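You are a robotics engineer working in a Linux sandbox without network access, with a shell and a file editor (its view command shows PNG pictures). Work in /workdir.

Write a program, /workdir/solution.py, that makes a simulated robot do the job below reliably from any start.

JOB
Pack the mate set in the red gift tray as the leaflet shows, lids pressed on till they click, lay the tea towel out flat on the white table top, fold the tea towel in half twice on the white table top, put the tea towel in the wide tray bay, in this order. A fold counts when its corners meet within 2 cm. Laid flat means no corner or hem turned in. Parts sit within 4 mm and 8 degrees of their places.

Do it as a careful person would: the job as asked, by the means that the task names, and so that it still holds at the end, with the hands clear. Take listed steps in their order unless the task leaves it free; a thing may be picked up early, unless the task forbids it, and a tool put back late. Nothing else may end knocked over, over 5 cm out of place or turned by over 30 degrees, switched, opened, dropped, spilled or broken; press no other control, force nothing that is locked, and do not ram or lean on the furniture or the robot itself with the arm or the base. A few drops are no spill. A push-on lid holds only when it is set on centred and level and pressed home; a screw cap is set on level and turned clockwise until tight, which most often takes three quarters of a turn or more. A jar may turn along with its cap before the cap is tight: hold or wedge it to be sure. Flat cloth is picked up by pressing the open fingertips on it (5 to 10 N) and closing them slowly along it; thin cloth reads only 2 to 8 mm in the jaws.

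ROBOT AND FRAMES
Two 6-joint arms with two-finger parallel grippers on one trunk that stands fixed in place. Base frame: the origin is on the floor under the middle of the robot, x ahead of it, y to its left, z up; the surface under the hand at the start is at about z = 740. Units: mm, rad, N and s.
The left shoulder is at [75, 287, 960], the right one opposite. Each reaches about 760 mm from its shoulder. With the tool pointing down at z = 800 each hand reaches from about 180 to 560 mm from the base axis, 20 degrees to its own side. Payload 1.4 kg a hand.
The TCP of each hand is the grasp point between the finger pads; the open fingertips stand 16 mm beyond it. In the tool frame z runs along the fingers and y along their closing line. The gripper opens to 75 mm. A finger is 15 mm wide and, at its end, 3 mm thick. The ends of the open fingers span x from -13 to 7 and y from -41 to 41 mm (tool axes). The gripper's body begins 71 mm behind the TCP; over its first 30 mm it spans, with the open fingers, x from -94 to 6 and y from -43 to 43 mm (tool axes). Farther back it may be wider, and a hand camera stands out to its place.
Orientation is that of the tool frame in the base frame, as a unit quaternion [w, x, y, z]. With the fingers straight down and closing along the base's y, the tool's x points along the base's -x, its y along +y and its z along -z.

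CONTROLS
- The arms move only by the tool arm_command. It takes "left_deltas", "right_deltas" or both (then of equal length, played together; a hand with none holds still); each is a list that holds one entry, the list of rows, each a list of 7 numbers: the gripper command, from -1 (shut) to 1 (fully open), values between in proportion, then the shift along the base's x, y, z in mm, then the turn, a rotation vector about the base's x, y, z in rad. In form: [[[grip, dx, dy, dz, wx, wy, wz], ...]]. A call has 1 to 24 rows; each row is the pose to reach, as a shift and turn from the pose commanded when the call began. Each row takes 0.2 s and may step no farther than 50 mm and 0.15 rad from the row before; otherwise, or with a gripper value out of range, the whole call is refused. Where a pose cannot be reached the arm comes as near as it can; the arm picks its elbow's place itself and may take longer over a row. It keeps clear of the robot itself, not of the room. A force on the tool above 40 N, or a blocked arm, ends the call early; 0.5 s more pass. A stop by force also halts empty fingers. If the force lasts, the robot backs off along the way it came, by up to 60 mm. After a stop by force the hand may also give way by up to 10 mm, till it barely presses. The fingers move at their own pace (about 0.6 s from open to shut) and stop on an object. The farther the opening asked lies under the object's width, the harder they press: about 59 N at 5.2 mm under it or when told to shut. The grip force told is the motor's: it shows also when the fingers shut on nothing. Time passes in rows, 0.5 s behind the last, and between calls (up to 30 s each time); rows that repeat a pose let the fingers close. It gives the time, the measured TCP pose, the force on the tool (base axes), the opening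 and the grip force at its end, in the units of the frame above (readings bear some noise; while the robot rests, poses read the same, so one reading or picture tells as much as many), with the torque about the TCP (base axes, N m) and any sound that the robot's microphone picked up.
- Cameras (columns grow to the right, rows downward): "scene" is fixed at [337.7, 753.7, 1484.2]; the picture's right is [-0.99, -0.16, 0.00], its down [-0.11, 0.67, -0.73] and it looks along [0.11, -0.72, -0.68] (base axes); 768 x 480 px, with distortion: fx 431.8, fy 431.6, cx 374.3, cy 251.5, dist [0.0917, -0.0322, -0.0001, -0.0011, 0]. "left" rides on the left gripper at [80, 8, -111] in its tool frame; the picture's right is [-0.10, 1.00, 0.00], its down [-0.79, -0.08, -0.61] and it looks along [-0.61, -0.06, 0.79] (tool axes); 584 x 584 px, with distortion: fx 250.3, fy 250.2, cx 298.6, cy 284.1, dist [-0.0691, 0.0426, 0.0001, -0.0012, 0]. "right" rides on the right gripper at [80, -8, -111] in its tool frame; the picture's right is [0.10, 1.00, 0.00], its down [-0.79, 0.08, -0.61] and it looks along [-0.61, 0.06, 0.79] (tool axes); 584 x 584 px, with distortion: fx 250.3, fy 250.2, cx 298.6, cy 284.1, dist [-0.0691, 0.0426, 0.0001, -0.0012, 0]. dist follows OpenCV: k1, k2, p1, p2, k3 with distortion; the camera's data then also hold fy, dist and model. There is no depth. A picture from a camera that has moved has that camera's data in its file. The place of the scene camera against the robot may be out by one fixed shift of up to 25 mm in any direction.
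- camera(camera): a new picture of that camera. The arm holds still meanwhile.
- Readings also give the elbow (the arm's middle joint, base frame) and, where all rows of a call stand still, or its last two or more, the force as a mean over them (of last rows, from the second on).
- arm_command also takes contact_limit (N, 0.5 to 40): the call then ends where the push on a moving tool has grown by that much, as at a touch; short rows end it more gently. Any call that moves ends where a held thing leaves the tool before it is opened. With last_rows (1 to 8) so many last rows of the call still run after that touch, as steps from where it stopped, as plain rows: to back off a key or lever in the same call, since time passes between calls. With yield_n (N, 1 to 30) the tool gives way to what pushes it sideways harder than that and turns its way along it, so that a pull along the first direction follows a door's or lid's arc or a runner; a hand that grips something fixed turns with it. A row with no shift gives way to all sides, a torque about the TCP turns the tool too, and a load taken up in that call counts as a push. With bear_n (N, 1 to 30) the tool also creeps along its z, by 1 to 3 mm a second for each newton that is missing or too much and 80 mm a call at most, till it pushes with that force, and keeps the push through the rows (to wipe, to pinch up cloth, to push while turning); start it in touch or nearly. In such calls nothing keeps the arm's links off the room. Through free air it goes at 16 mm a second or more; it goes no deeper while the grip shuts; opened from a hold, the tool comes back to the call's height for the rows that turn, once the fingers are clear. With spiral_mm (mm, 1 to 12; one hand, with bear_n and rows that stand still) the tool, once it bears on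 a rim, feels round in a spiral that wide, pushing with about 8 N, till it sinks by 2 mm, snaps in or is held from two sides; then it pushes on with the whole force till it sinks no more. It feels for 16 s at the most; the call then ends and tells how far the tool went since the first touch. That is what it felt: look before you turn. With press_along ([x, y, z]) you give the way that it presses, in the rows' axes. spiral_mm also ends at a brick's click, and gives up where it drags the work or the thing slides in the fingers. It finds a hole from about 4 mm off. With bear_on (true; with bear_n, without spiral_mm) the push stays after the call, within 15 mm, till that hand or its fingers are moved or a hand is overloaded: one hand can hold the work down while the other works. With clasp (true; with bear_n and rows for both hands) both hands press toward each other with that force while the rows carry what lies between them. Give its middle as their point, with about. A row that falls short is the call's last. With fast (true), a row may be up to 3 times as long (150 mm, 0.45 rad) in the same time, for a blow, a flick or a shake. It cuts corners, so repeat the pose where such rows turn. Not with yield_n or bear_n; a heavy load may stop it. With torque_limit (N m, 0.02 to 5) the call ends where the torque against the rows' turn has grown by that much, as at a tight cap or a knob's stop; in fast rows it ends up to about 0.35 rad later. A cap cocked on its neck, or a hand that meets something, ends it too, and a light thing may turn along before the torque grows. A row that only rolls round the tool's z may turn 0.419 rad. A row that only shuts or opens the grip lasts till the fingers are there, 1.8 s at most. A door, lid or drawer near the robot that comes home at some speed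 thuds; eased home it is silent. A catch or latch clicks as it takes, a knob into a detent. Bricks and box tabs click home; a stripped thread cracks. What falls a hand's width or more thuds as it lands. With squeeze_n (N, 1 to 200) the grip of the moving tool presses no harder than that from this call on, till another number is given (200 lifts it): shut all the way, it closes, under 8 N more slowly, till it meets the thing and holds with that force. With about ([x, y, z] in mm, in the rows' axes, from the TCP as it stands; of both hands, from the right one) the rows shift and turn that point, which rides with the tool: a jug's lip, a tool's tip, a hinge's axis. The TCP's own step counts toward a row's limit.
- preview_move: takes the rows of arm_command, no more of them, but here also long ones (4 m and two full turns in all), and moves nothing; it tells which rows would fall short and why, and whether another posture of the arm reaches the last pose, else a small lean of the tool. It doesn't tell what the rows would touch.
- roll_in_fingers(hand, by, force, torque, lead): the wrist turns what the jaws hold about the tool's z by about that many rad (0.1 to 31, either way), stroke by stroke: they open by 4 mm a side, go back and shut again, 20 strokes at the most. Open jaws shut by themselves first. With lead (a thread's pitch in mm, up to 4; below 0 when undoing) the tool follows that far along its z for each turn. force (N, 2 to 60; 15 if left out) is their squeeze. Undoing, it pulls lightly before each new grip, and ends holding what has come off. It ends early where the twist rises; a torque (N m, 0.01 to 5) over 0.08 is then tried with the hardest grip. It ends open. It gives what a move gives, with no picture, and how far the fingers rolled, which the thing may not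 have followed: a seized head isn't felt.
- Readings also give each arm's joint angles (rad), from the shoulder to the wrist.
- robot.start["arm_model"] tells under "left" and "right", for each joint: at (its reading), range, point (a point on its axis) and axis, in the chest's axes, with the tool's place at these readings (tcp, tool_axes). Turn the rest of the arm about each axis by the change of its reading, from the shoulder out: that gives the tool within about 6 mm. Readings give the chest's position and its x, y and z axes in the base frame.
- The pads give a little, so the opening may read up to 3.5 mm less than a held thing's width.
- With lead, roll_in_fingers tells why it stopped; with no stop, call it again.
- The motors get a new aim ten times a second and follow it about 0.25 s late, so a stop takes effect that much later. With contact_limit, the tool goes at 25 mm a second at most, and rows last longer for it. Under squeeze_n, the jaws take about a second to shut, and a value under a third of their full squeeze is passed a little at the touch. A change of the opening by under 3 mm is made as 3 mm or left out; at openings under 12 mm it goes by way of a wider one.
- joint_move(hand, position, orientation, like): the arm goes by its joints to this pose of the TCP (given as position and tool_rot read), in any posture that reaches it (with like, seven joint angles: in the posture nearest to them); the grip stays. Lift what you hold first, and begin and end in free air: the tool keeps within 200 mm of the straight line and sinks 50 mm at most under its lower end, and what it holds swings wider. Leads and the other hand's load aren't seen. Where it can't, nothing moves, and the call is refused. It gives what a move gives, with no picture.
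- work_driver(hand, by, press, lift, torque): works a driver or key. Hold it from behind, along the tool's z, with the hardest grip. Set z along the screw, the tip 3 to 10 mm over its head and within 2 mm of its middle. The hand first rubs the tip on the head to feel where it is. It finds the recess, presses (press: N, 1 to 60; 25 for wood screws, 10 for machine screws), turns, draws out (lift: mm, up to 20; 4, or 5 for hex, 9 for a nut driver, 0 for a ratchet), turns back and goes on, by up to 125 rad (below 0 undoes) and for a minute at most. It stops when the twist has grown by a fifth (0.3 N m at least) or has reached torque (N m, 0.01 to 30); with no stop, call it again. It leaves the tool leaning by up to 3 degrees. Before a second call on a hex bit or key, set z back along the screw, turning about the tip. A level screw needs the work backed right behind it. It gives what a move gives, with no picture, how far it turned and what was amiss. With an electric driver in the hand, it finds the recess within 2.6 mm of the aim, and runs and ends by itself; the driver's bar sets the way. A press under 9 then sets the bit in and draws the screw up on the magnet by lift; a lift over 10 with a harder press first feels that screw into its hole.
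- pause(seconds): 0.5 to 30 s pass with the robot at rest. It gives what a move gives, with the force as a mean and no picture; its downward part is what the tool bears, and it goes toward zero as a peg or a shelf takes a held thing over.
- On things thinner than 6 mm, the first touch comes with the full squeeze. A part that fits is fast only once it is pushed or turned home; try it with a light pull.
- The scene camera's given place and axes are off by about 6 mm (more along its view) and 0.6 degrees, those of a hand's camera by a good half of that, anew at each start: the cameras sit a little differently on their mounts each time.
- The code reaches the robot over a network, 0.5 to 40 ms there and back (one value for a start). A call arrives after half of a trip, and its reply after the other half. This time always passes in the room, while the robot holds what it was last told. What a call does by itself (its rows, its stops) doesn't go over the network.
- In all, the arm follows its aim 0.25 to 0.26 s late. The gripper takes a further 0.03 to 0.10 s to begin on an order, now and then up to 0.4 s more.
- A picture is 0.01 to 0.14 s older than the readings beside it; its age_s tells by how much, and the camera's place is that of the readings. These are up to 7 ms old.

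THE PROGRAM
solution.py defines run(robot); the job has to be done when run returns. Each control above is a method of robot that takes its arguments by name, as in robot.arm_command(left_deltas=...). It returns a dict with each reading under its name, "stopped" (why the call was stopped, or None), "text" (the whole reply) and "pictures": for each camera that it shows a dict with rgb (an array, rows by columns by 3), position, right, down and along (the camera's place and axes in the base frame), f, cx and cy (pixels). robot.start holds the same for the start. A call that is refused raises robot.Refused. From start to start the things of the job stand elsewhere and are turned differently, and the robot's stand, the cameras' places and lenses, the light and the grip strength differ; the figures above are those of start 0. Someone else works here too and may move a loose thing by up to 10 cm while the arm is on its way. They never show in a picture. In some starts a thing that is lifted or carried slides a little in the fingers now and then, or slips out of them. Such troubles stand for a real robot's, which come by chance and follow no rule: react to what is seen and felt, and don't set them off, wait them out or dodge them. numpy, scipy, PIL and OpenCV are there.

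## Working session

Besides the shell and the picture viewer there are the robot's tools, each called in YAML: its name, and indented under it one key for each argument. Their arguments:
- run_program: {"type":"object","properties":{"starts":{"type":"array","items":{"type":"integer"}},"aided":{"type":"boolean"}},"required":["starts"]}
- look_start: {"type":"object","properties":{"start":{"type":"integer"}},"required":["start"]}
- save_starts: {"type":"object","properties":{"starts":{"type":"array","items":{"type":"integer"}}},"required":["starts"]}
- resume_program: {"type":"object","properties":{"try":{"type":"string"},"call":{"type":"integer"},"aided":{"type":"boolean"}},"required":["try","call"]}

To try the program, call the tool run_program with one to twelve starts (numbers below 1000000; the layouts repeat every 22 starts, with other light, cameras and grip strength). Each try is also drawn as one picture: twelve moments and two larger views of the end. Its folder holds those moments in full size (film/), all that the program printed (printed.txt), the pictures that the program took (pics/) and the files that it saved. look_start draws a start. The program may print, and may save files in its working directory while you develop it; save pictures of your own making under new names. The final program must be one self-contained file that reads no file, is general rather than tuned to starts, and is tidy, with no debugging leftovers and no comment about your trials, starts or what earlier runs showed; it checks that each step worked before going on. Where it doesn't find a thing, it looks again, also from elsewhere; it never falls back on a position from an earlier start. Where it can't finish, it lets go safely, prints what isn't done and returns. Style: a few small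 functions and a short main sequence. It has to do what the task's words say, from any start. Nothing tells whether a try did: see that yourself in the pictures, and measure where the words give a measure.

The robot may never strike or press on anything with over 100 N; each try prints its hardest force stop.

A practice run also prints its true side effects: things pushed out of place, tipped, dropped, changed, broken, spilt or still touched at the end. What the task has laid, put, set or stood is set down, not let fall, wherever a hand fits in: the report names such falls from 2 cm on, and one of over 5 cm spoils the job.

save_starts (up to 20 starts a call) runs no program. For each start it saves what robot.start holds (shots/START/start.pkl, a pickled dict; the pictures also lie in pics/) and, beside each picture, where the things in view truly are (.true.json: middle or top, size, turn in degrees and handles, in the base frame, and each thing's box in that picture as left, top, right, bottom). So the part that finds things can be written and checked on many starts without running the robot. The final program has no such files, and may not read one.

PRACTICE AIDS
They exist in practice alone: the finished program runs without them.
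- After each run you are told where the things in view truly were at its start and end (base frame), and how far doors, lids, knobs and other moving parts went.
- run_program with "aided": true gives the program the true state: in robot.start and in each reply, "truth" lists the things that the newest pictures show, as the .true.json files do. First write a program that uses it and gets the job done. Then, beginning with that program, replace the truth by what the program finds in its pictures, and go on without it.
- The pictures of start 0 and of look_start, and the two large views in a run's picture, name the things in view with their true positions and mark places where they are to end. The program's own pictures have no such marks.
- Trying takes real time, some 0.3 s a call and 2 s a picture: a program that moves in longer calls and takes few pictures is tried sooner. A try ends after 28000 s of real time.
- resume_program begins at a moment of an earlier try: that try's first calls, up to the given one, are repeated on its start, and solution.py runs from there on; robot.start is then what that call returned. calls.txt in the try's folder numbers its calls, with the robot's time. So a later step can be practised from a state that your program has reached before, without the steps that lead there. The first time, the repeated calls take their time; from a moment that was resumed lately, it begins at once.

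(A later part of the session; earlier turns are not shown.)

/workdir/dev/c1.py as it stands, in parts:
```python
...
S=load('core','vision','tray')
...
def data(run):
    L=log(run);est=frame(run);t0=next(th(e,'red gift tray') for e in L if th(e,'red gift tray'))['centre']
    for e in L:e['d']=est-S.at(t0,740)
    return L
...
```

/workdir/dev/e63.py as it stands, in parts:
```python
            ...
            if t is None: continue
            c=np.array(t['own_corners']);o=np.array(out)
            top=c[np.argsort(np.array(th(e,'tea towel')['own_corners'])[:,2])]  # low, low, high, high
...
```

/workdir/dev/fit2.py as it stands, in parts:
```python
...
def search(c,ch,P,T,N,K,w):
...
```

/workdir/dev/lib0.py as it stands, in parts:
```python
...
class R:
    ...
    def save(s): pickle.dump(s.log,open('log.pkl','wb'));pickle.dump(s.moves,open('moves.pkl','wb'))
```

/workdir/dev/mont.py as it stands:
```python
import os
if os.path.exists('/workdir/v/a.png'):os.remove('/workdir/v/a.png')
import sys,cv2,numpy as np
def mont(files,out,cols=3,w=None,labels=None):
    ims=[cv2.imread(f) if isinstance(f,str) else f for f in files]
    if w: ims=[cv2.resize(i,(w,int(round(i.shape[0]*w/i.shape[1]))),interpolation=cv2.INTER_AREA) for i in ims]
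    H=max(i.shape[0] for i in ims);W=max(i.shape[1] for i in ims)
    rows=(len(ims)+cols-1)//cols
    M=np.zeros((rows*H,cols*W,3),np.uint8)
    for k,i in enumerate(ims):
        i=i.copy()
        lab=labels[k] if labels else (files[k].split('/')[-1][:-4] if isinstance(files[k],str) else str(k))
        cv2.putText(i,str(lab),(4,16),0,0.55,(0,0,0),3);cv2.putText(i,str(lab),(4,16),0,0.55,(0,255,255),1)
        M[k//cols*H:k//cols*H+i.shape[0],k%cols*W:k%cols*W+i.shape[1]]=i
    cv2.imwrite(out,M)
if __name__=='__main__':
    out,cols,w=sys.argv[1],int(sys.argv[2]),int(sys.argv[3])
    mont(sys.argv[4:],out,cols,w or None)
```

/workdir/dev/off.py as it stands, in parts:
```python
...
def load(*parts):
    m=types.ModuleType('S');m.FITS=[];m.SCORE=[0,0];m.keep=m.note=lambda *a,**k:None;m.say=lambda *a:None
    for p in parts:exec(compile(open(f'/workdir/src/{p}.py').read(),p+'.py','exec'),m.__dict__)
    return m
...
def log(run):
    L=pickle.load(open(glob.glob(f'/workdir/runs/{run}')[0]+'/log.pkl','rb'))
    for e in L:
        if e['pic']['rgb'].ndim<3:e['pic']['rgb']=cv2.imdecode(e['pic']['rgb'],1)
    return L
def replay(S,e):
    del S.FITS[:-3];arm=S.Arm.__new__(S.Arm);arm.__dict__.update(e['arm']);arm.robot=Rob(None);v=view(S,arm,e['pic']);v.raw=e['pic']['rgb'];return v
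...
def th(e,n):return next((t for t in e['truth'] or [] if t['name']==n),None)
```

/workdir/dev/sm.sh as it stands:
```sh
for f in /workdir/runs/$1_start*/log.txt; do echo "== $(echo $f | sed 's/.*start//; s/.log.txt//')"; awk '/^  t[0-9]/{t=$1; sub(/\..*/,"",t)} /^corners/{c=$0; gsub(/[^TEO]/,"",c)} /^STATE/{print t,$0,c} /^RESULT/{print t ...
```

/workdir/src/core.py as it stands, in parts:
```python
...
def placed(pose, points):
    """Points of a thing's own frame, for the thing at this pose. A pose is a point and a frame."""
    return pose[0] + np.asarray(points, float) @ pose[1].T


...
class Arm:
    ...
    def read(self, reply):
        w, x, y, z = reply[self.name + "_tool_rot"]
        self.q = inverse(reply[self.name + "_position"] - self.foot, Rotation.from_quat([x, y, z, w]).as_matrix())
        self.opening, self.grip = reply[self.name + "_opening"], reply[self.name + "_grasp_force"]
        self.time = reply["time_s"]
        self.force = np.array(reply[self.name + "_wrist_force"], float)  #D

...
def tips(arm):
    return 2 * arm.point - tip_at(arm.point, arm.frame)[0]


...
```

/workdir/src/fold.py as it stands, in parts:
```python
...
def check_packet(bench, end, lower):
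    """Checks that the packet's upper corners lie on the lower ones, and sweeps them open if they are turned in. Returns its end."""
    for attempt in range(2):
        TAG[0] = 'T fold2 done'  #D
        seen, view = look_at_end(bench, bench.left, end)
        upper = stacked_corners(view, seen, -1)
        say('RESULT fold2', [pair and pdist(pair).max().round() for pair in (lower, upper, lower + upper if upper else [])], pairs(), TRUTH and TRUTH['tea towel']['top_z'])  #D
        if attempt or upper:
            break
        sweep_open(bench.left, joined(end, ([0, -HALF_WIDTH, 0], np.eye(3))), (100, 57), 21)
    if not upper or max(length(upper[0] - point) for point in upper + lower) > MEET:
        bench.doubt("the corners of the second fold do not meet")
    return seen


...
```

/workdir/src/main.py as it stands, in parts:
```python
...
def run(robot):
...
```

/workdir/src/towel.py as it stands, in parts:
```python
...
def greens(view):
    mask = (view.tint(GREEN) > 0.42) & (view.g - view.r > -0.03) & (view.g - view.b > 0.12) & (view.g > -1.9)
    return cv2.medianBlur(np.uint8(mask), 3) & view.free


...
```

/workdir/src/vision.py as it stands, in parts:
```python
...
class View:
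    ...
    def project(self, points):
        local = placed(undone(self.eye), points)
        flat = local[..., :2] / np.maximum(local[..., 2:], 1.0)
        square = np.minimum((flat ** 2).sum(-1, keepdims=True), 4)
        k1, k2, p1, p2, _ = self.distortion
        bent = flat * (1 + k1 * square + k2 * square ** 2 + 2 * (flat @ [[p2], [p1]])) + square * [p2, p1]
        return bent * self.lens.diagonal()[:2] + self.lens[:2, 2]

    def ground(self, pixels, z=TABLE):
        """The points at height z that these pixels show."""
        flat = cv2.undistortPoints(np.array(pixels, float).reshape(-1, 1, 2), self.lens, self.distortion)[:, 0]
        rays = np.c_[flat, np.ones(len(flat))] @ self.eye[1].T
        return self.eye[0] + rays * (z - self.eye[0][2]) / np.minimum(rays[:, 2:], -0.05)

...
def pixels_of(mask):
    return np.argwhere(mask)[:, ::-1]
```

View /workdir/v/a.png

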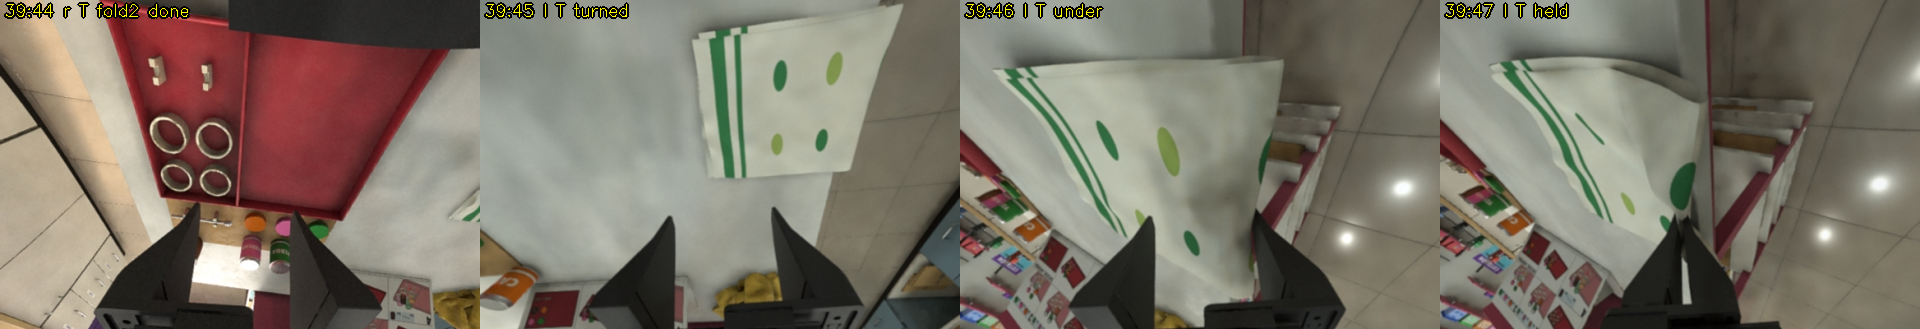

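```bash
cd /workdir; cat > dev/cg2.py <<'EOF'
import re,glob,sys,numpy as np
for f in sorted(sum((glob.glob(f'/workdir/runs/{r}_start*/log.txt') for r in sys.argv[1:]),[])):
    L=open(f).read().split('\n');S={}
    for l in L:
        m=re.search(r'PIC (\d+) left T (aim|held|arc low|arc laid|fold2 done) (\[\[.*\]\])',l)
        if m:
            S[m[2]]=np.array(eval(m[3]));S['n'+m[2]]=m[1]
            if m[2]=='aim':S={'aim':S['aim']}
        if 'RESULT held' in l:held=l[12:]
        if 'RESULT fold2' in l and 'arc low' in S:
            a,lo,d=S['aim'],S['arc low'],S['fold2 done']
            print(f.split('/')[3],S['narc low'],'drag',(lo-a)[1:3,:2].mean(0),'after',(d-lo)[1:3,:2].mean(0),'err',(d[[0,3]]-d[1:3]).mean(0)[:2],'03',(d[0]-d[3]).tolist(),'12',(d[1]-d[2]).tolist(),re.sub(r'np.float64|[()]','',l[13:l.index(' 03')]),l[l.index('max'):][:7],held[:18]);S={}
EOF
python3 dev/cg2.py 053 054 055; for r in 052 053 054 055; do bash dev/sm.sh $r | grep -E "^==|fold1" | awk '/^==/{h=$2;n=0;next}{n++; a[h]=a[h] "\n   " $0; c[h]=n} END{for(k in a) if(c[k]>1) print k a[k]}'; done | cut -c1-120; cat dev/c1.py | head -40
```

```text
053_start1 40 drag [-0.5  1.5] after [ 0.5 -0.5] err [-2.   1.5] 03 [4, 5, -3] 12 [-12, -10, 2] [9.0, 4.0, 9.0] max 16  2.4 35 10 depth 14
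053_start11 50 drag [-2.   5.5] after [0. 0.] err [  4. -22.] 03 [10, 5, -2] 12 [-2, -13, 0] [0.0, 0.0, 14.0] max 31  2.5 35 28 depth 15
053_start11 106 drag [  41.  -445.5] after [  8. -31.] err [-19.  19.] 03 [37, -10, 2] 12 [1, 4, -4] [3.0, 5.0, 11.0] max 45  2.6 35 28 depth 18
053_start16 133 drag [-2.5  4.5] after [ 1.5 -1. ] err [  0.5 -15.5] 03 [17, 12, 3] 12 [-4, -9, 2] [0.0, 13.0, 15.0] max 28  2.6 35 4 depth 14 
053_start3 81 drag [-1.  2.] after [1.  0.5] err [  1.5 -11.5] 03 [1, 0, -5] 12 [-2, -3, 1] [1.0, 5.0, 13.0] max 14  2.6 35 4 depth 19 
053_start31 59 drag [0. 0.] after [0. 0.] err [-7.5  0.5] 03 [5, 6, -4] 12 [-10, -13, 0] [7.0, 11.0, 8.0] max 19  2.4 35 16 depth 14
053_start50 142 drag [0. 0.] after [ 0.5 -0.5] err [-15.  21.] 03 [-3, -8, 22] 12 [-7, 2, -1] [0.0, 100.0, 43.0] max 45  2.3 35 16 depth 15
053_start66 129 drag [-3.  5.] after [ 2.  -0.5] err [ -3.5 -18.5] 03 [13, 10, -1] 12 [-4, -7, 2] [5.0, 8.0, 17.0] max 30  2.6 35 4 depth 17 
053_start73 39 drag [-1.   3.5] after [0.5 0. ] err [ 0.5 -8.5] 03 [1, -6, -3] 12 [-4, -3, 1] [4.0, 9.0, 12.0] max 13  2.6 35 25 depth 17
053_start76 129 drag [-2.  6.] after [1. 0.] err [  0.  -15.5] 03 [2, 1, -7] 12 [-4, -8, 1] [0.0, 1.0, 10.0] max 21  2.3 35 4 depth 17 
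053_start8 129 drag [0. 0.] after [0. 0.] err [-1.5 -3.5] 03 [2, -3, -2] 12 [5, 6, 0] [4.0, 7.0, 5.0] max 9 7 2.6 35 4 depth 15 
054_start39 55 drag [-1.   2.5] after [ 0.5 -1.5] err [14.5  7. ] 03 [-14, 15, -1] 12 [-9, 45, 1] [11.0, 21.0, 25.0] max 50  2.5 35 4 depth 20 
054_start76 68 drag [0. 0.] after [0. 0.] err [-7. 10.] 03 [-12, 3, -24] 12 [2, -1, 4] [0.0, 25.0, 21.0] max 28  2.3 35 4 depth 17 
054_start78 48 drag [0. 0.] after [1.  0.5] err [ 4. -2.] 03 [6, 4, -1] 12 [2, 0, 2] [0.0, 0.0, 6.0] max 9 7 2.3 35 4 depth 13 
054_start8 50 drag [-1.5  1. ] after [1. 0.] err [3.5 6.5] 03 [0, -12, 11] 12 [7, 13, 3] [15.0, 23.0, 23.0] max 21  2.6 35 4 depth 20 
055_start1 49 drag [0. 0.] after [ 0.5 -0.5] err [ 6.  10.5] 03 [3, -4, 0] 12 [13, 5, 3] [6.0, 12.0, 18.0] max 21  2.2 35 10 depth 16
055_start11 63 drag [-1.  5.] after [1.5 0. ] err [  5.  -15.5] 03 [-4, -9, -1] 12 [14, 10, 0] [10.0, 14.0, 19.0] max 26  2.5 35 28 depth 19
055_start37 66 drag [-3.  5.] after [ 0.5 -1. ] err [ 6.  -7.5] 03 [21, 7, -2] 12 [-5, 26, 2] [[], 8.0, 8.0] max 27  2.5 35 4 depth 17 
055_start39 41 drag [-0.5  1. ] after [ 0.  -0.5] err [ 6.  -3.5] 03 [1, -9, 0] 12 [5, 6, 0] [8.0, 14.0, 14.0] max 13  2.5 35 4 depth 16 
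055_start50 67 drag [0. 0.] after [0. 0.] err [-2.5  8.5] 03 [12, 4, -1] 12 [3, -7, 4] [4.0, 13.0, 14.0] max 15  2.3 35 13 depth 13
055_start73 47 drag [-1.  3.] after [0. 0.] err [ 2.  -0.5] 03 [-3, -8, -3] 12 [7, 3, 1] [4.0, 9.0, 9.0] max 9 7 2.3 35 28 depth 18
055_start76 67 drag [0. 0.] after [0.5 0. ] err [0.5 8. ] 03 [7, -2, -8] 12 [6, 4, 4] [5.0, 1.0, 7.0] max 18  2.3 35 4 depth 16 
055_start78 50 drag [-1.5  2. ] after [0.5 0. ] err [  7.5 -11. ] 03 [17, 3, -3] 12 [6, 1, 1] [0.0, 13.0, 15.0] max 21  2.3 35 4 depth 13 
055_start8 65 drag [-1.5  4.5] after [0.5 0. ] err [ 3.5 -2. ] 03 [2, 3, 0] 12 [3, -9, 3] [3.0, 7.0, 8.0] max 10  2.6 35 4 depth 16 
11
   t315 fold1 [[1.0],[8.0]] 03:[5,-6,1] 12:[-4,-15,1] 32:[-20,451,0] max 466
   t792 fold1 [[0.0],[7.0]] 03:[35,-14,5] 12:[3,-7,5] 32:[4,-465,0] max 481
16
   t617 fold1 [[0.0],[17.0]] 03:[18,-14,0] 12:[-4,-10,11] 32:[-46,474,0] max 486
   t700 fold1 [[4.0],[12.0]] 03:[6,-12,2] 12:[-6,-7,10] 32:[-29,477,0] max 485
37
   t341 fold1 [[15.0],[100.0]] 03:[-6,-23,2] 12:[-19,-20,1] 32:[-64,465,0] max 487
   t416 fold1 [[100.0],[100.0]] 03:[26,-45,0] 12:[-74,-42,0] 32:[-74,471,0] max 513
from off import *
import re,os
S=load('core','vision','tray')
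np.set_printoptions(precision=2)
def frame(run):
    t=open(glob.glob(f'/workdir/runs/{run}')[0]+'/log.txt').read();m=re.search(r'^cal \[([^\]]*)\]',t,re.M)
    if not m:return frame(max(r for r in map(os.path.basename,glob.glob('/workdir/runs/*_'+run.split('_')[1])) if r<run))
    return np.array(m.group(1).split(),float)
N={'green yerba tin':('tin','green'),'pink sugar tin':('tin','pink'),'orange coffee tin':('tin','orange'),'wooden mate cup':('cup','cup'),'green tin lid':('lid','green'),'pink tin lid':('lid','pink'),'orange tin lid':('lid','orange')}
def data(run):
    L=log(run);est=frame(run);t0=next(th(e,'red gift tray') for e in L if th(e,'red gift tray'))['centre']
    for e in L:e['d']=est-S.at(t0,740)
    return L
if __name__=='__main__':
  C={};im=np.full((600,900,3),255,np.uint8)
  for s in(0,3,7,12):
    for e in data(f'008_start{s}')[8:]:
        if not e['tag'].startswith(('survey','hover','near','up','done')):continue
        v=replay(S,e)
        for t in e['truth']:
            if t['name'] in N and t['tilt']<12:
                c=t['centre']+e['d'];u=S.unit(S.at(v.eye[0]-c,0));k=N[t['name']]
                P=c+np.array([u*27+[0,0,z] for z in(-15,15,20)]) if k[0]!='lid' else S.circle(c+[0,0,8],12,count=6)
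                if v.shows(P).all():
                    uv=v.project(P);C.setdefault(k,[]).append([np.median(S.sample(l,uv)) for l in(v.r-v.g,v.g-v.b,v.r)])
            if t['name']=='mate set board':
                P=np.array([t['centre']+e['d']+[-72,y,-12] for y in(-190,-30,60,130)])
                if v.shows(P).all():C.setdefault(('board',),[]).append([np.median(S.sample(l,v.project(P))) for l in(v.r-v.g,v.g-v.b,v.r)])
        sub=(v.free>0)&(np.random.rand(584,584)<.004)
        for a,b,c in zip((v.r-v.g)[sub],(v.g-v.b)[sub],v.raw[sub]):cv2.circle(im,(int(450+a*250),int(430-b*200)),1,tuple(int(x) for x in c[::-1]),-1)
  for k,c in C.items():print(k,len(c),np.percentile(c,[8,50,92],axis=0).T.round(2).tolist())
  for a in np.arange(-1.5,2.1,.5):cv2.line(im,(int(450+a*250),0),(int(450+a*250),600),(200,200,200));cv2.line(im,(0,int(430-a*200)),(900,int(430-a*200)),(200,200,200))
  cv2.imwrite('../v/a.png',im)
```

```bash
cd /workdir/dev; cat > v1.py <<'EOF'
from c1 import *
rows=[('055_start1',49,10.5),('055_start50',67,8.5),('055_start76',67,8),('054_start78',48,-2),('055_start73',47,-.5),('055_start8',65,-2),('055_start37',66,-7.5),('055_start78',50,-11),('055_start11',63,-15.5),('053_start76',129,-15.5),('053_start66',129,-18.5),('053_start11',50,-22)]
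def im(e,t):
    a=cv2.imdecode(e['pic']['rgb'],1)[:,:,::-1].copy();a=a[60:400,130:470].copy()
    cv2.putText(a,t,(4,18),0,.6,(0,0,255),2);return cv2.resize(a,(320,320))
T=[]
for r,n,err in rows:
    L=log(r);T.append([im(L[n+k],f'{r[:3]}_{r[9:]} {err}') for k in(-1,1)])
cv2.imwrite('../v/a.png',np.vstack([np.hstack([t[k] for t in T[j:j+6]]) for k in(0,1) for j in(0,6)]))
EOF
python3 v1.py
```

```text
Traceback (most recent call last):
  File "/workdir/dev/v1.py", line 8, in <module>
    L=log(r);T.append([im(L[n+k],f'{r[:3]}_{r[9:]} {err}') for k in(-1,1)])
                       ~~^^^^^^^^^^^^^^^^^^^^^^^^^^^^^^^^^
  File "/workdir/dev/v1.py", line 4, in im
    a=cv2.imdecode(e['pic']['rgb'],1)[:,:,::-1].copy();a=a[60:400,130:470].copy()
      ~~~~~~~~~~~~^^^^^^^^^^^^^^^^^^^
cv2.error: OpenCV(4.12.0) /io/opencv/modules/imgcodecs/src/loadsave.cpp:1268: error: (-215:Assertion failed) buf.checkVector(1, CV_8U) > 0 in function 'imdecode_'
```

View /workdir/v/a.png

```text
The path /workdir/v/a.png does not exist. Please provide a valid path.
```

```bash
cd /workdir/dev; cat off.py; sed -i "s/cv2.imdecode(e\['pic'\]\['rgb'\],1)/np.array(e['pic']['rgb'])/" v1.py; python3 v1.py
```

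```text
"""offline harness: load src parts, rebuild Views from logs"""
import sys,pickle,cv2,glob,types,numpy as np
from mont import mont
np.set_printoptions(precision=1,suppress=True,linewidth=200)
def load(*parts):
    m=types.ModuleType('S');m.FITS=[];m.SCORE=[0,0];m.keep=m.note=lambda *a,**k:None;m.say=lambda *a:None
    for p in parts:exec(compile(open(f'/workdir/src/{p}.py').read(),p+'.py','exec'),m.__dict__)
    return m
class Rob:
    def __init__(s,start):s.start=start;s.pic=None
    def camera(s,camera):return dict(pictures={camera:s.pic})
def start(n):return pickle.load(open(f'/workdir/shots/{n}/start.pkl','rb'))
def view(S,arm,pic):
    arm.robot.pic=pic;return S.View(arm)
def log(run):
    L=pickle.load(open(glob.glob(f'/workdir/runs/{run}')[0]+'/log.pkl','rb'))
    for e in L:
        if e['pic']['rgb'].ndim<3:e['pic']['rgb']=cv2.imdecode(e['pic']['rgb'],1)
    return L
def replay(S,e):
    del S.FITS[:-3];arm=S.Arm.__new__(S.Arm);arm.__dict__.update(e['arm']);arm.robot=Rob(None);v=view(S,arm,e['pic']);v.raw=e['pic']['rgb'];return v
def canvas(v,sc=2,gamma=.75):
    im=getattr(v,'raw',v.rgb*190);im=(np.clip(im/255.,0,1)**gamma*255).astype(np.uint8)
    return cv2.resize(im[...,::-1],None,fx=sc,fy=sc,interpolation=cv2.INTER_CUBIC)
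def dots(im,uv,sc=2,col=(0,255,255),r=1):
    for u in (np.reshape(uv,(-1,2))+.5)*sc-.5:
        if abs(u).max()<5000:cv2.circle(im,(int(u[0]*16),int(u[1]*16)),int(16*r),col,-1,cv2.LINE_AA,4)
    return im
def drawfit(S,v,pose,sc=2,im=None,k=-1):
    im=canvas(v,sc) if im is None else im;found,hit=S.FITS[k];i=0
    for w,P,px,n in found:
        h=hit[i:i+len(P)];i+=len(P)
        if w is v:uv=v.project(S.placed(pose,P));dots(im,uv[h],sc,(0,255,0));dots(im,uv[~h],sc,(255,0,255))
    return im
def crop(im,uv,r,sc=2):
    u,w=(np.array(uv)*sc).astype(int);r=int(r*sc);return cv2.getRectSubPix(im,(2*r,2*r),(float(u),float(w)))
def th(e,n):return next((t for t in e['truth'] or [] if t['name']==n),None)
```

View /workdir/v/a.png

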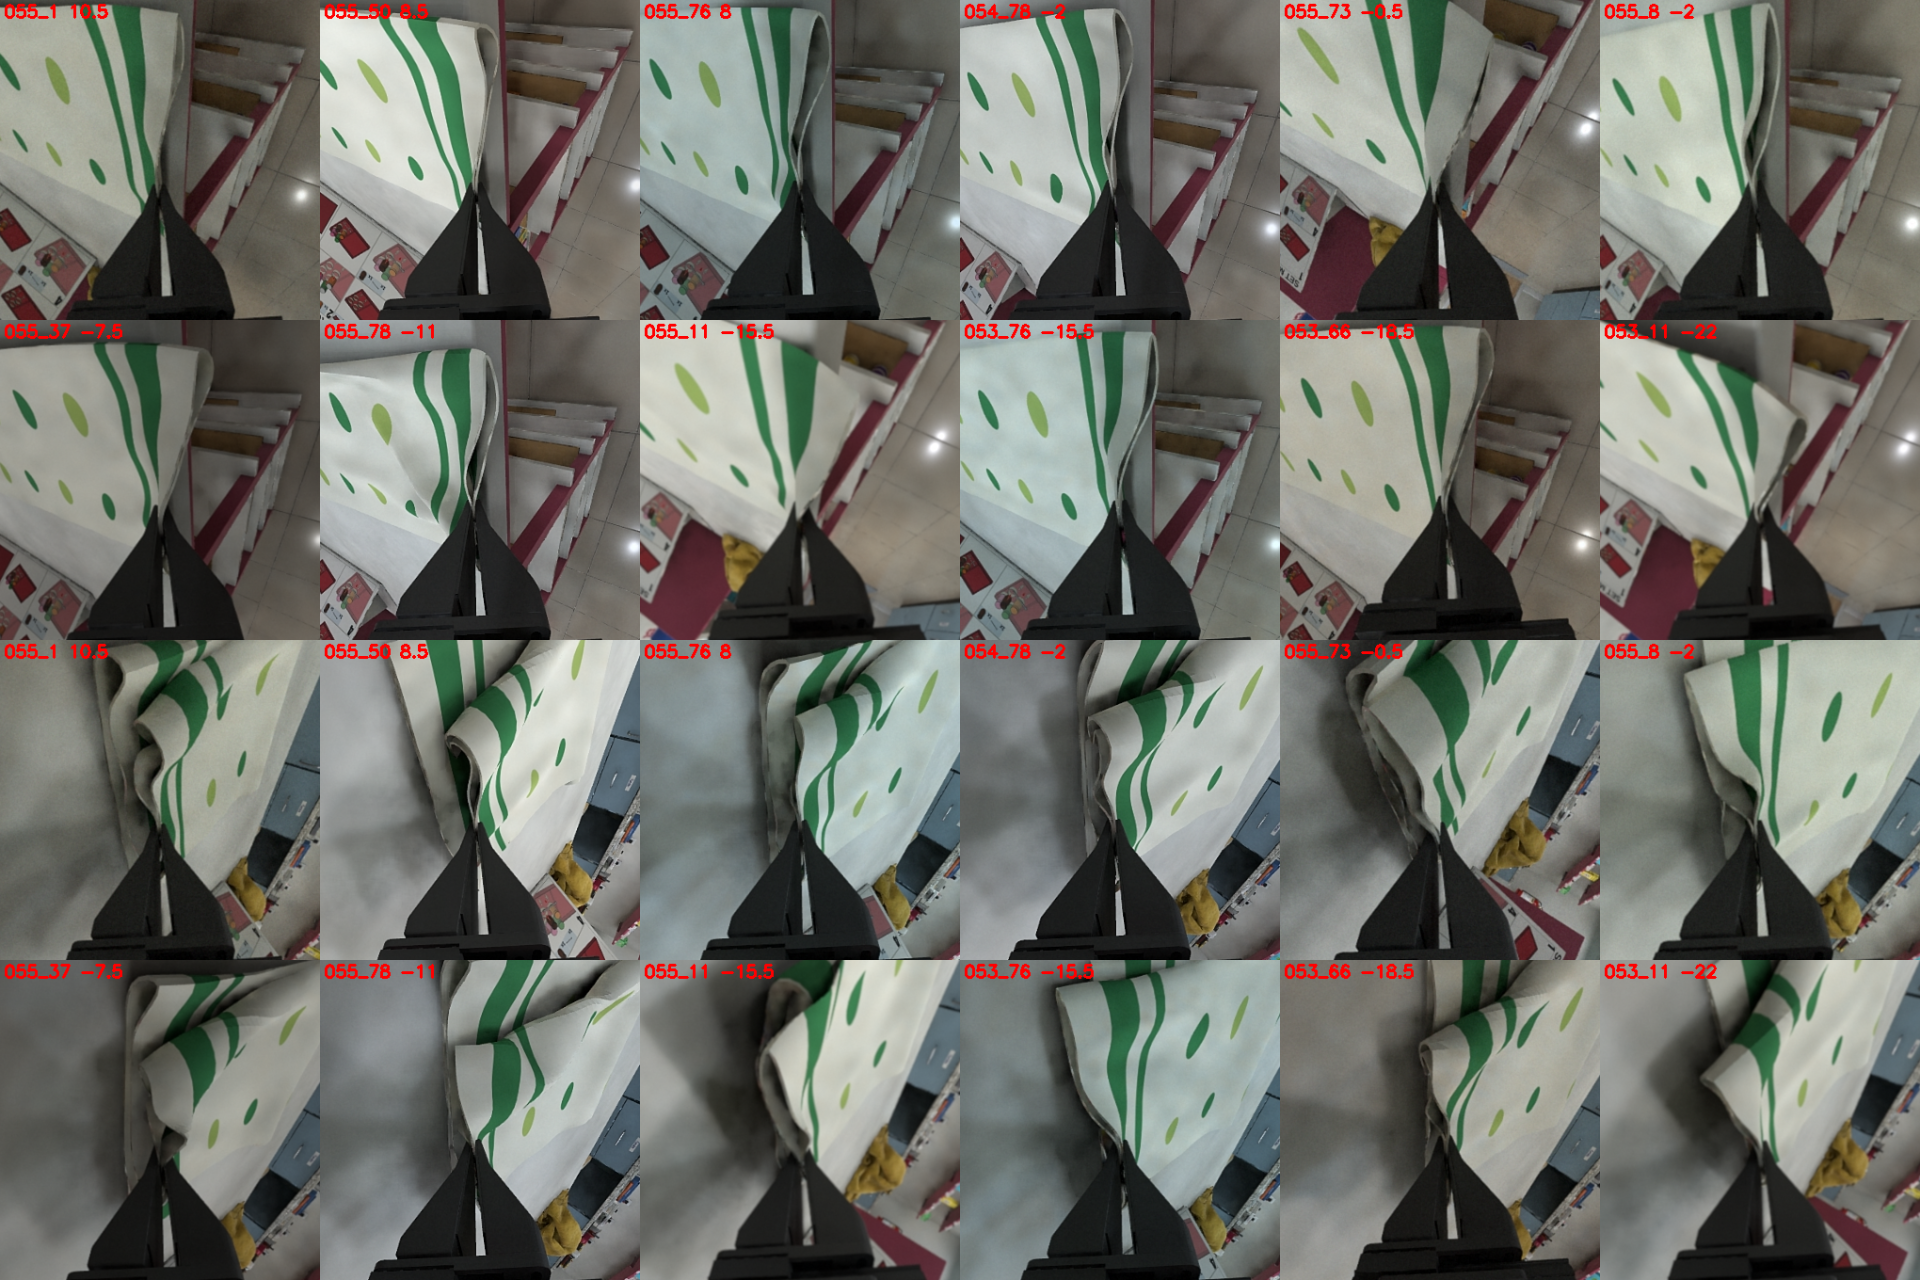

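```bash
cd /workdir/dev; cat > v2.py <<'EOF'
from c1 import *
S=load('core','vision','tray','parts','pack','towel','hands','fold')
import subprocess
out=subprocess.run('python3 cg2.py 053 054 055',shell=True,capture_output=True,text=True).stdout.strip().split('\n')
rows=[]
for l in out:
    r,n=l.split()[:2];n=int(n)
    if (r,n) in(('053_start11',106),('053_start50',142),('054_start39',55)):continue
    L=data(r);h,lo,la,do=L[n-1],L[n],L[n+1],L[n+2]
    C=lambda e:np.array(th(e,'tea towel')['own_corners'])+e['d']
    v=replay(S,la);tip=S.tips(v.arm);D=tip[1]-C(do)[[0,3],1].mean();err=(C(do)[[0,3]]-C(do)[1:3]).mean(0)[1]
    v=replay(S,h);g=S.greens(v);u,w=v.project(S.placed(v.hand,[6,0,14])).round().astype(int)
    # on the plane of the fingertips' height
    P=v.ground(S.pixels_of(g),S.tips(v.arm)[2])-S.tips(v.arm)
    F=[]
    for a,b in((0,12),(12,30),(30,50)):
        Q=P[(P[:,0]<-a)&(P[:,0]>-b)&(P[:,1]>-42)&(P[:,1]<30)]
        F+=[np.percentile(Q[:,1],4) if len(Q)>5 else 0,Q[:,1].mean() if len(Q)>5 else 0]
    win=g[w-30:w+5,u-40:u+15]
    dep=float(l.split()[-1]);rows.append([D,err,dep,win.sum()/10,*F]);print(r,np.array(rows[-1]))
A=np.array(rows);print('err sd',A[:,1].std(),A[:,1].mean(),'D sd',A[:,0].std())
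for k in range(2,A.shape[1]):
    X=np.c_[A[:,k],np.ones(len(A))];c=np.linalg.lstsq(X,A[:,0],rcond=None)[0];print(k,c.round(3).tolist(),(A[:,0]-X@c).std().round(1))
np.save('/tmp/A.npy',A)
EOF
python3 v2.py
```

```text
053_start1 [ -0.45   1.5   14.    26.3  -18.28 -15.47 -18.61 -11.87 -20.6  -10.48]
053_start11 [ 14.66 -22.    15.    17.4  -14.54 -12.42 -17.15 -14.   -20.47 -11.24]
053_start16 [ 12.27 -15.5   14.    23.8  -15.87 -12.6  -22.03 -11.83 -23.23  -7.06]
053_start3 [ 15.26 -11.5   19.    25.5  -16.07 -13.31 -16.33 -13.66 -19.49 -10.34]
053_start31 [  3.32   0.5   14.    33.8  -17.59 -10.62 -18.54  -9.54 -20.8  -11.44]
053_start66 [ 17.97 -18.5   17.    21.9  -14.71 -11.93 -17.33 -12.36 -18.37  -7.98]
053_start73 [ 10.68  -8.5   17.    16.6  -13.75  -9.16 -16.33 -13.12 -20.75 -12.45]
053_start76 [ 18.44 -15.5   17.    23.4  -15.6  -12.78 -14.73 -12.05 -14.14  -6.52]
053_start8 [ 10.5   -3.5   15.    46.5  -24.95 -13.7  -24.58 -14.72 -27.61 -15.34]
054_start76 [  3.04  10.    17.    44.2  -20.54 -11.7  -20.06 -12.7  -21.17 -12.21]
054_start78 [  8.57  -2.    13.    53.4  -26.48 -14.14 -27.6  -14.22 -27.53 -13.41]
054_start8 [  6.6    6.5   20.    29.4  -18.1  -14.81 -16.92 -12.25 -17.36  -6.49]
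055_start1 [ -2.97  10.5   16.    54.4  -24.35 -11.79 -24.5  -13.38 -25.95 -15.31]
055_start11 [ 17.58 -15.5   19.    19.2  -16.01 -13.6  -17.78 -15.09 -22.26 -11.22]
055_start37 [  3.58  -7.5   17.    20.6  -11.42  -9.42 -15.15  -7.79 -16.79  -5.3 ]
055_start39 [ 10.02  -3.5   16.    56.3  -28.42 -12.56 -27.85 -13.06 -23.42 -11.74]
055_start50 [  0.54   8.5   13.    54.1  -22.96 -10.34 -25.03 -10.81 -26.8  -11.47]
055_start73 [  8.9   -0.5   18.     7.5  -10.87  -9.69 -14.16 -11.14 -18.89 -14.3 ]
055_start76 [  6.83   8.    16.    39.4  -20.37 -12.22 -18.25 -11.37 -19.84 -10.9 ]
055_start78 [ 17.31 -11.    13.    52.1  -27.65 -17.48 -21.41 -10.89 -19.57  -6.91]
055_start8 [  9.89  -2.    16.    23.2  -14.14 -10.27 -16.66 -12.48 -16.85  -8.84]
err sd 9.646295683222823 -4.357142857142857 D sd 6.219836818813681
2 [0.735, -2.591] 6.0
3 [-0.151, 14.127] 5.8
4 [0.226, 13.394] 6.1
5 [-0.835, -1.172] 6.0
6 [0.421, 17.411] 6.0
7 [-1.274, -6.499] 5.8
8 [0.591, 21.6] 5.8
9 [0.734, 16.894] 5.9
```

```bash
cd /workdir; for r in 053 054 055; do bash dev/sm.sh $r | grep -E "^==|fold1|^t[0-9]+ (STATE|trouble|four)" | awk '/^==/{h=$2;next} /STATE/{s=$0;next} /four/{f=$3;next} {print h, $0, "|", f}' | sed 's/ 32:.*|/ |/' | cut -c1-110; done; sed -n 75,380p src/pack.py
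```

```text
1 t253 fold1 [[9.0],[7.0]] 03:[6,-9,0] 12:[-13,-9,2] | 
11 t315 fold1 [[1.0],[8.0]] 03:[5,-6,1] 12:[-4,-15,1] | 
11 t792 fold1 [[0.0],[7.0]] 03:[35,-14,5] 12:[3,-7,5] | 
16 t617 fold1 [[0.0],[17.0]] 03:[18,-14,0] 12:[-4,-10,11] | 
16 t700 fold1 [[4.0],[12.0]] 03:[6,-12,2] 12:[-6,-7,10] | 
3 t523 fold1 [[1.0],[2.0]] 03:[3,-3,7] 12:[-2,-4,3] | 
31 t368 fold1 [[10.0],[13.0]] 03:[7,-12,2] 12:[-10,-14,2] | 
37 t341 fold1 [[15.0],[100.0]] 03:[-6,-23,2] 12:[-19,-20,1] | 
37 t416 fold1 [[100.0],[100.0]] 03:[26,-45,0] 12:[-74,-42,0] | 
37 t503 trouble the folded towel is not where it should be | 
37 t759 trouble the folded towel is not where it should be | 
50 t481 trouble the folded towel is not where it should be | 
50 t748 fold1 [[4.0],[0.0]] 03:[-3,12,-6] 12:[-7,2,-1] | 
50 t824 trouble the folded towel is not where it should be | 
66 t614 fold1 [[5.0],[1.0]] 03:[11,-8,3] 12:[-7,-5,8] | 
66 t852 trouble the towel is not to be seen | 
66 t860 trouble the towel is not to be seen | 
66 t868 trouble the towel is not to be seen | 
66 t876 trouble the towel is not to be seen | 
66 t885 trouble the towel is not to be seen | 
66 t893 trouble the towel is not to be seen | 
66 t901 trouble the towel is not to be seen | 
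66 t909 trouble the towel is not to be seen | 
66 t917 trouble the towel is not to be seen | 
66 t926 trouble the towel is not to be seen | 
66 t934 trouble the towel is not to be seen | 
66 t942 trouble the towel is not to be seen | 
66 t950 trouble the towel is not to be seen | 
66 t958 trouble the towel is not to be seen | 
66 t967 trouble the towel is not to be seen | 
66 t975 trouble the towel is not to be seen | 
66 t983 trouble the towel is not to be seen | 
66 t991 trouble the towel is not to be seen | 
66 t999 trouble the towel is not to be seen | 
66 t1007 trouble the towel is not to be seen | 
73 t245 fold1 [[5.0],[2.0]] 03:[-2,-1,3] 12:[-5,-2,5] | 
76 t646 fold1 [[4.0],[6.0]] 03:[2,-9,5] 12:[-5,-8,3] | 
8 t589 fold1 [[5.0],[11.0]] 03:[5,-9,-4] 12:[6,6,3] | 
1 t345 fold1 [[0.0],[100.0]] 03:[4,-17,4] 12:[-2,-13,1] | 
1 t345 trouble the corners of the first fold do not meet | 
37 t330 fold1 [[0.0],[100.0]] 03:[6,-14,8] 12:[-3,-6,7] | 
37 t330 trouble the corners of the first fold do not meet | 
39 t372 fold1 [[5.0],[0.0]] 03:[-9,-6,-21] 12:[-8,46,1] | 
50 t501 fold1 [[4.0],[100.0]] 03:[8,-33,-11] 12:[12,-5,4] | 
50 t501 trouble the corners of the first fold do not meet | 
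66 t472 fold1 [[0.0],[100.0]] 03:[3,-5,-2] 12:[7,2,2] | 
66 t472 trouble the corners of the first fold do not meet | 
76 t475 fold1 [[0.0],[2.0]] 03:[3,-9,3] 12:[1,-2,4] | 
78 t300 fold1 [[0.0],[11.0]] 03:[1,-7,4] 12:[0,-1,3] | 
8 t314 fold1 [[14.0],[8.0]] 03:[-14,7,1] 12:[6,12,2] | 
1 t326 fold1 [[6.0],[5.0]] 03:[2,2,1] 12:[12,6,2] | [O,O,O,O]
11 t394 fold1 [[8.0],[7.0]] 03:[-8,8,1] 12:[14,9,2] | [O,O,O,O]
11 t505 trouble the folded towel is not where it should be | [O,O,O,O]
16 t233 fold1 [[6.0],[10.0]] 03:[-6,-5,1] 12:[-10,-4,1] | [O,O,O,O]
16 t276 trouble the folded towel is not where it should be | [O,O,O,O]
31 t452 fold1 [[5.0],[5.0]] 03:[-4,0,0] 12:[-2,2,2] | [O,O,E,O]
31 t492 trouble the folded towel is not where it should be | [O,O,E,O]
37 t470 fold1 [[4.0]] 03:[11,-7,-5] 12:[-8,27,2] | [O,E,O,O]
39 t245 fold1 [[7.0],[1.0]] 03:[-9,3,3] 12:[5,6,2] | [O,O,O,O]
50 t480 fold1 [[4.0],[1.0]] 03:[13,-11,0] 12:[3,-7,3] | [O,O,O,O]
73 t305 fold1 [[5.0],[0.0]] 03:[-1,0,4] 12:[8,3,3] | [O,O,O,O]
76 t469 fold1 [[5.0]] 03:[-4,1,3] 12:[5,4,6] | [O,O,O,O]
78 t337 fold1 [[0.0]] 03:[-3,-4,2] 12:[6,1,4] | [O,O,O,O]
8 t443 fold1 [[0.0],[11.0]] 03:[0,-7,-5] 12:[2,-9,5] | [O,O,O,O]
            return None
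        self.place_tray(pose)
        return pose

    def place_tray(self, pose):
        self.tray = at(pose[0], TABLE), about(2, np.radians(heading(pose[1][:, 0])))
        self.poses.update({key: self.seat(key) for key in self.packed})

    def find_tray_again(self):
        rise(self.right, 930)
        for *offset, yaw, tilt in TRAY_LOOKS[self.right.name]:
            if pose := find_tray(look_from(self.right, self.tray[0] + offset + 40 * UP, yaw, tilt), self.tray[0], 0.45):
                say('RESULT tray again', pose[0] - self.tray[0], round(heading(pose[1][:, 0]) - heading(self.tray[1][:, 0]), 1))  #D
                return self.place_tray(pose)
        raise Trouble("the tray is not to be seen")


def clearance(pose, tops):
    """How far the hand and its camera's view stay from the table, the robot and parts with these tops."""
    centres = placed(pose, HAND_BALLS[:, :3])
    offsets = centres[:, None] - tops
    apart = np.hypot(np.maximum(length(offsets[..., :2]) - RADIUS, 0), np.maximum(offsets[..., 2], 0))
    return min(off_base(pose), (np.c_[apart, centres[:, 2] - TABLE + 8].min(1) - HAND_BALLS[:, 3]).min())


def handiest(arm, poses, tops):
    """Of these poses of the hand, the least awkward one that is in reach and clear of the other parts."""
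    def cost(pose):
        joints = np.degrees(arm.joints(*pose))
        lean = np.degrees(np.arccos(-pose[1][2, 2]))
        return lean + 0.15 * abs(joints[5]) + 0.2 * abs(joints[4]) + 4 * max(0, 12 - clearance(pose, tops))

    poses = [(p, f) for p, f in poses if arm.reaches(p, f, 0.07) and arm.reaches(p + 50 * UP, f)]
    if not poses:
        raise Trouble(f"it is out of the {arm.name} hand's reach")
    return min(poses, key=cost)


def rise(arm, height):
    if arm.point[2] < height - 5:
        move(arm, at(arm.point, height), within=20)


def cross_to(arm, goal, tops, hanging):
    """Takes the hand, and what hangs that far below it, over the parts that stand in its way."""
    way = line(arm.point, goal[0], 20)
    in_way = length(way[:, None, :2] - tops[:, :2]).min(0) < 90
    height = max(max([TABLE + 36, *tops[in_way, 2]]) + 14 + hanging, goal[0][2])
    rise(arm, height)
    travel({arm: [(at(goal[0], height), goal[1]), goal]})


def grip_on(point, frame):
    return point - frame @ PAD, frame


def come_over(bench, key):
    """Brings the open hand over a part, following it if it is moved. Returns the frame for the grip, or None."""
    arm, kind = bench.right, key[0]
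    for _ in range(5):
        before = bench.poses[key]
        point = placed(before, GRIP_HEIGHTS[kind] * UP)
        frames = [facing(arm.bearing(point) + yaw, tilt) for yaw in range(-60, 61, 10) for tilt in range(0, 56, 3)]
        hand, frame = handiest(arm, [grip_on(point, frame) for frame in frames], bench.tops(key))
        say('clearance', key, round(clearance((hand, frame), bench.tops(key, ("tin", key[1])))))  #D
        if clearance((hand, frame), bench.tops(key, ("tin", key[1]))) < -12:
            raise Trouble(f"the {key[1]} {kind} is hemmed in")
        hover = at(hand, before[0][2] + HEIGHTS[kind] + 45) + 20 * unit(at(frame[:, 0], 0))
        cross_to(arm, (hover, frame), bench.tops(), 20)
        TAG[0] = 'hover ' + ' '.join(key)  #D
        if key not in bench.look_for(View(arm), [other for other in bench.poses if other == key or other[0] != "lid" and other not in bench.packed]):
            return None
        if length(bench.poses[key][0] - before[0]) < 15:
            return frame
    return None


def take(bench, key):
    """Grips a part. Returns its pose in the hand, or None."""
    arm, kind = bench.right, key[0]
    arm.gap = 72
    if (frame := come_over(bench, key)) is None:
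        return None
    for above in (HEIGHTS[kind] - GRIP_HEIGHTS[kind] + 16, 0):
        before = bench.poses[key]
        move(arm, *grip_on(placed(before, GRIP_HEIGHTS[kind] * UP) + above * UP, frame), step=15, within=4)
        TAG[0] = 'at ' + ' '.join(key)  #D
        if bench.look_for(View(arm), [key]) and length(bench.poses[key][0] - before[0]) > 15:
            return None
    move(arm, *grip_on(placed(bench.poses[key], GRIP_HEIGHTS[kind] * UP), frame), within=4)
    fingers({arm: 0}, rows=4)
    if not holds(arm):
        return None
    held = joined(undone(arm.pose()), bench.poses[key])
    held = held[0] - [0, placed(held, GRIP_HEIGHTS[kind] * UP)[1], 0], held[1]
    TAG[0] = 'shut ' + ' '.join(key)  #D
    return in_hand(View(arm), key, held, 0.55)


def holds(arm):
    return 44 < arm.opening < 60


def in_hand(view, key, held, least):
    """The pose of a held part in the hand: as the picture shows it if it does, else as it was."""
    pose, share = settle(view, *key, joined(view.hand, held), PLAY_IN_HAND[key[0]])
    seen = joined(undone(view.hand), pose)
    say('in_hand', seen[0], seen[0] - held[0], np.degrees(turn_vector(seen[1] @ held[1].T)), round(share, 2))  #D
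    return seen if share > least else held


def way_in(kind, seat, forward_way):
    """Poses and pushes that lead a part into its seat. A tin goes in tipped, its leading edge first."""
    if kind == "lid":
        return [((placed(seat, z * UP), seat[1]), push) for z, push in zip((14, 11, 8, 6, 4, 2, 1, 1, 1), (0, 0, 0, 1, 2, 4, 6, 7, 7))]
    if kind == "cup":
        return [((placed(seat, z * UP), seat[1]), push) for z, push in zip(np.linspace(28, -1, 12), np.linspace(0, 3, 12))]
    steps = [(-4.5, 27, 10, 0), (-4.5, 18, 10, 0), (2, 15.5, 10, 1), (2, 12, 0, 2), (0, -1, 0, 3), (0, -1, 0, 3)]
    way = []
    for ahead, height, tip, push in [steps[0], *np.vstack([line(*pair, 5)[1:] for pair in zip(steps, steps[1:])])][:-2]:
        tipped = turn(np.cross(UP, forward_way) * np.radians(tip))
        way.append(((placed(seat, height * UP) + (RADIUS + ahead) * forward_way - tipped @ forward_way * RADIUS, tipped @ seat[1]), push))
    return way


def lead_in(arm, rows, pushes, feel):
    """Leads a held part home, feeling round for its seat if it is to and the part stays high. Returns how high it stays."""
    point, frame = rows[-1]
    play({arm: rows}, pushes=pushes)
    say('short', arm.point[2] - point[2] + 1)  #D
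    if feel and arm.point[2] > point[2]:
        play({arm: [(spot, frame) for spot in [*circle(point, 3.5, 0, 495, 12), point, point]]}, pushes=6)
        say('RESULT felt', arm.point - point)  #D
    short = arm.point[2] - point[2]
    ease(arm)
    return short


def put_in(bench, key, held):
    """Carries a held part to its seat and puts it in, or a lid on. Tells whether it got there."""
    arm, kind = bench.right, key[0]
    tops, seat = bench.tops(key, ("tin", key[1])), bench.seat(key)
    spun = [joined((seat[0], about(2, np.radians(spin))), undone(held)) for spin in range(0, 360, 8)]
    spin = seat[1].T @ handiest(arm, spun, tops)[1] @ held[1]

    def rows_for(tray):
        seat = joined(bench.seat(key, tray), (np.zeros(3), spin))
        way = way_in(kind, seat, -unit(at(joined(seat, undone(held))[1][:, 0], 0)))
        return [joined(pose, undone(held)) for pose, _ in way], [push for _, push in way]

    for attempt in range(5):
        point, frame = rows_for(bench.tray)[0][0]
        if length((point - arm.point)[:2]) > 25:
            cross_to(arm, (point + 14 * UP, frame), bench.tops(key), arm.point[2] - joined(arm.pose(), held)[0][2] + 4)
        else:
            move(arm, at(arm.point, point[2] + 8), step=15)
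        for look in range(5):
            if not holds(arm):
                return False
            TAG[0] = 'over ' + ' '.join(key)  #D
            view = View(arm)
            held = in_hand(view, key, held, 0.6 if kind == "tin" else 0.8)
            bench.poses[key] = joined(view.hand, held)
            if not (tray := bench.tray_in(view)):
                bench.find_tray_again()
                break
            rows, pushes = rows_for(tray)
            miss = placed(rows[0], held[0]) - bench.poses[key][0]
            say('miss', miss, true_miss(key))  #D
            if look == 4 or length(miss[:2]) < 2 and abs(miss[2]) < 6:
                short = lead_in(arm, rows, pushes, kind == "lid")
                if holds(arm) and short < (1 + 1.5 * attempt if kind == "lid" else 5):
                    return True
                break
            move(arm, *rows[0], step=10, within=20)
    return False


def let_go(arm, gap):
    fingers({arm: gap})
    move(arm, arm.point + 55 * UP, step=20, within=20)


def press_lid(bench, key):
    """Presses with both fingertips on a lid that lies on its tin."""
    arm, top = bench.right, placed(bench.seat(key), HEIGHTS["lid"] * UP)
    frames = [facing(arm.bearing(top) + yaw, tilt) for yaw in range(-60, 61, 10) for tilt in range(-12, 31, 3)]
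    point, frame = handiest(arm, [tip_at(top, frame) for frame in frames], bench.tops(key, ("tin", key[1])))
    arm.gap = 28
    travel({arm: [(point + z * UP, frame) for z in (40, 20)]}, 20, 4)
    play({arm: [(point + z * UP, frame) for z in (14, 9, 5, 3, *[0] * 8)]}, pushes=[0, 0, 0, 2, 6, 11, 16, 21, 25, 28, 28, 28])
    TAG[0] = 'pressed ' + ' '.join(key)  #D
    ease(arm)
    move(arm, arm.point + 45 * UP, step=20, within=20)


def pack_part(bench, key):
    """Packs one part. If it does not go home, it is taken afresh."""
    arm, clicks = bench.right, bench.right.clicks
    for _ in range(5):
        if key not in bench.poses:
            bench.survey([key])
        if key in bench.poses and (held := take(bench, key)):
            taken = arm.pose()
            with suppress(Trouble):
                if put_in(bench, key, held):
                    TAG[0] = 'in ' + ' '.join(key); say('true', true_miss(key))  #D
                    let_go(arm, 68)
                    bench.poses[key] = bench.seat(key)
                    TAG[0] = 'set ' + ' '.join(key); view = View(arm); say('SET', key, true_miss(key), key[0] == 'lid' and (p := spot(view, *key, bench.poses[key][0], 130)) and p[0] - bench.poses[key][0], SCORE)  #D
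                    for _ in range(2):
                        if key[0] == "lid" and arm.clicks == clicks:
                            press_lid(bench, key)
                    if key[0] == "lid" and arm.clicks == clicks:
                        say('RESULT no click', key)  #D
                        continue
                    TAG[0] = 'done ' + ' '.join(key); View(arm); say('DONE', key, true_miss(key))  #D
                    return bench.packed.append(key)
            say('RESULT not home', key, arm.opening)  #D
            if holds(arm):
                cross_to(arm, (taken[0] + 20 * UP, taken[1]), bench.tops(key), GRIP_HEIGHTS[key[0]] + 15)
                move(arm, *taken, step=10)
        let_go(arm, 72)
        bench.poses.pop(key, None)
    raise Trouble(f"the {'mate' if key[0] == 'cup' else key[1]} {key[0]} is not packed")


def rolled(bench, straw, held):
    """The handiest pose of the hand that holds the straw so; the straw may roll about its own axis."""
    poses = [joined((straw[0], straw[1] @ about(0, np.radians(roll))), undone(held)) for roll in range(-40, 41, 2)]
    return handiest(bench.right, poses, bench.tops())


def find_straw(bench):
    for *offset, yaw, tilt in SURVEY_LOOKS[1:] + SURVEY_LOOKS[:1]:
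        view = look_from(bench.right, placed(bench.tray, offset), yaw, tilt)
        for height in (30, 9):
            if straw := spot_straw(view, placed(bench.tray, [130, -40, height]), 300):
                return straw
    raise Trouble("the straw is not to be seen")


def take_straw(bench, straw):
    """Grips the straw. Returns its pose in the hand, or None."""
    arm = bench.right
    arm.gap = 36
    for above in (55, 22):
        point, frame = rolled(bench, straw, STRAW_GRIP)
        cross_to(arm, (point + above * UP, frame), bench.tops(), 20)
        TAG[0] = 'hover straw'  #D
        before, straw = straw, spot_straw(View(arm), straw[0], 60)
        say('straw', straw and straw[0], SCORE)  #D
        if not straw or above < 30 and length(straw[0] - before[0]) > 15:
            return None
    move(arm, *rolled(bench, straw, STRAW_GRIP), step=10, within=3)
    fingers({arm: 0}, rows=4)
    held = joined(undone(arm.pose()), straw)
    return (held[0] * [1, 0, 1], STRAW_GRIP[1]) if arm.opening > 3 else None


def lay_straw(bench, held):
    """Lays the held straw in the clips."""
    arm = bench.right
    point, frame = rolled(bench, joined(bench.tray, STRAW_SEAT), held)
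    cross_to(arm, (point + 22 * UP, frame), bench.tops(), 25)
    for look in range(5):
        if arm.opening < 3:
            return
        TAG[0] = 'over straw'  #D
        view = View(arm)
        straw, share = fit([view], straw_outline, joined(view.hand, held), [4, 0.5, 1.5, 0, 2, 0.5], (10, 4, 2))
        held = joined(undone(view.hand), straw) if share > 0.3 else held
        view.hide(placed(straw, np.vstack([circle([x, 0, 0], 8) for x in (-75, 72)])))
        if not (tray := bench.tray_in(view)):
            bench.find_tray_again()
            return lay_straw(bench, held)
        point, frame = rolled(bench, joined(tray, STRAW_SEAT), held)
        say('miss', point - arm.point, held[0], share, true_miss('straw'))  #D
        if look and length((point - arm.point)[:2]) < 1.5:
            break
        move(arm, point + 11 * UP, frame, step=10, within=20)
    play({arm: [(point + z * UP, frame) for z in (8, 5, 2, 0, -2, -2)]}, pushes=0)
    ease(arm)


def pack_straw(bench):
    arm, straw = bench.right, None
    for _ in range(5):
        if held := take_straw(bench, straw or find_straw(bench)):
            lay_straw(bench, held)
        let_go(arm, 30)
        TAG[0] = 'done straw'  #D
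        view = View(arm)
        straw = spot_straw(view, placed(bench.tray, STRAW_SEAT[0]), 40)
        seat = joined(bench.tray_in(view) or bench.tray, STRAW_SEAT)
        say('DONE straw', straw and placed(undone(seat), straw[0]), SCORE, true_miss('straw'))  #D
        if straw and length((straw[0] - seat[0])[:2]) < 2.6 and straw[1][:, 0] @ seat[1][:, 0] > 0.997:
            return
    raise Trouble("the straw does not lie in its clips")


def pack_set(bench):
    bench.survey(PARTS)
    for key in PARTS:
        pack_part(bench, key)
    pack_straw(bench)
```

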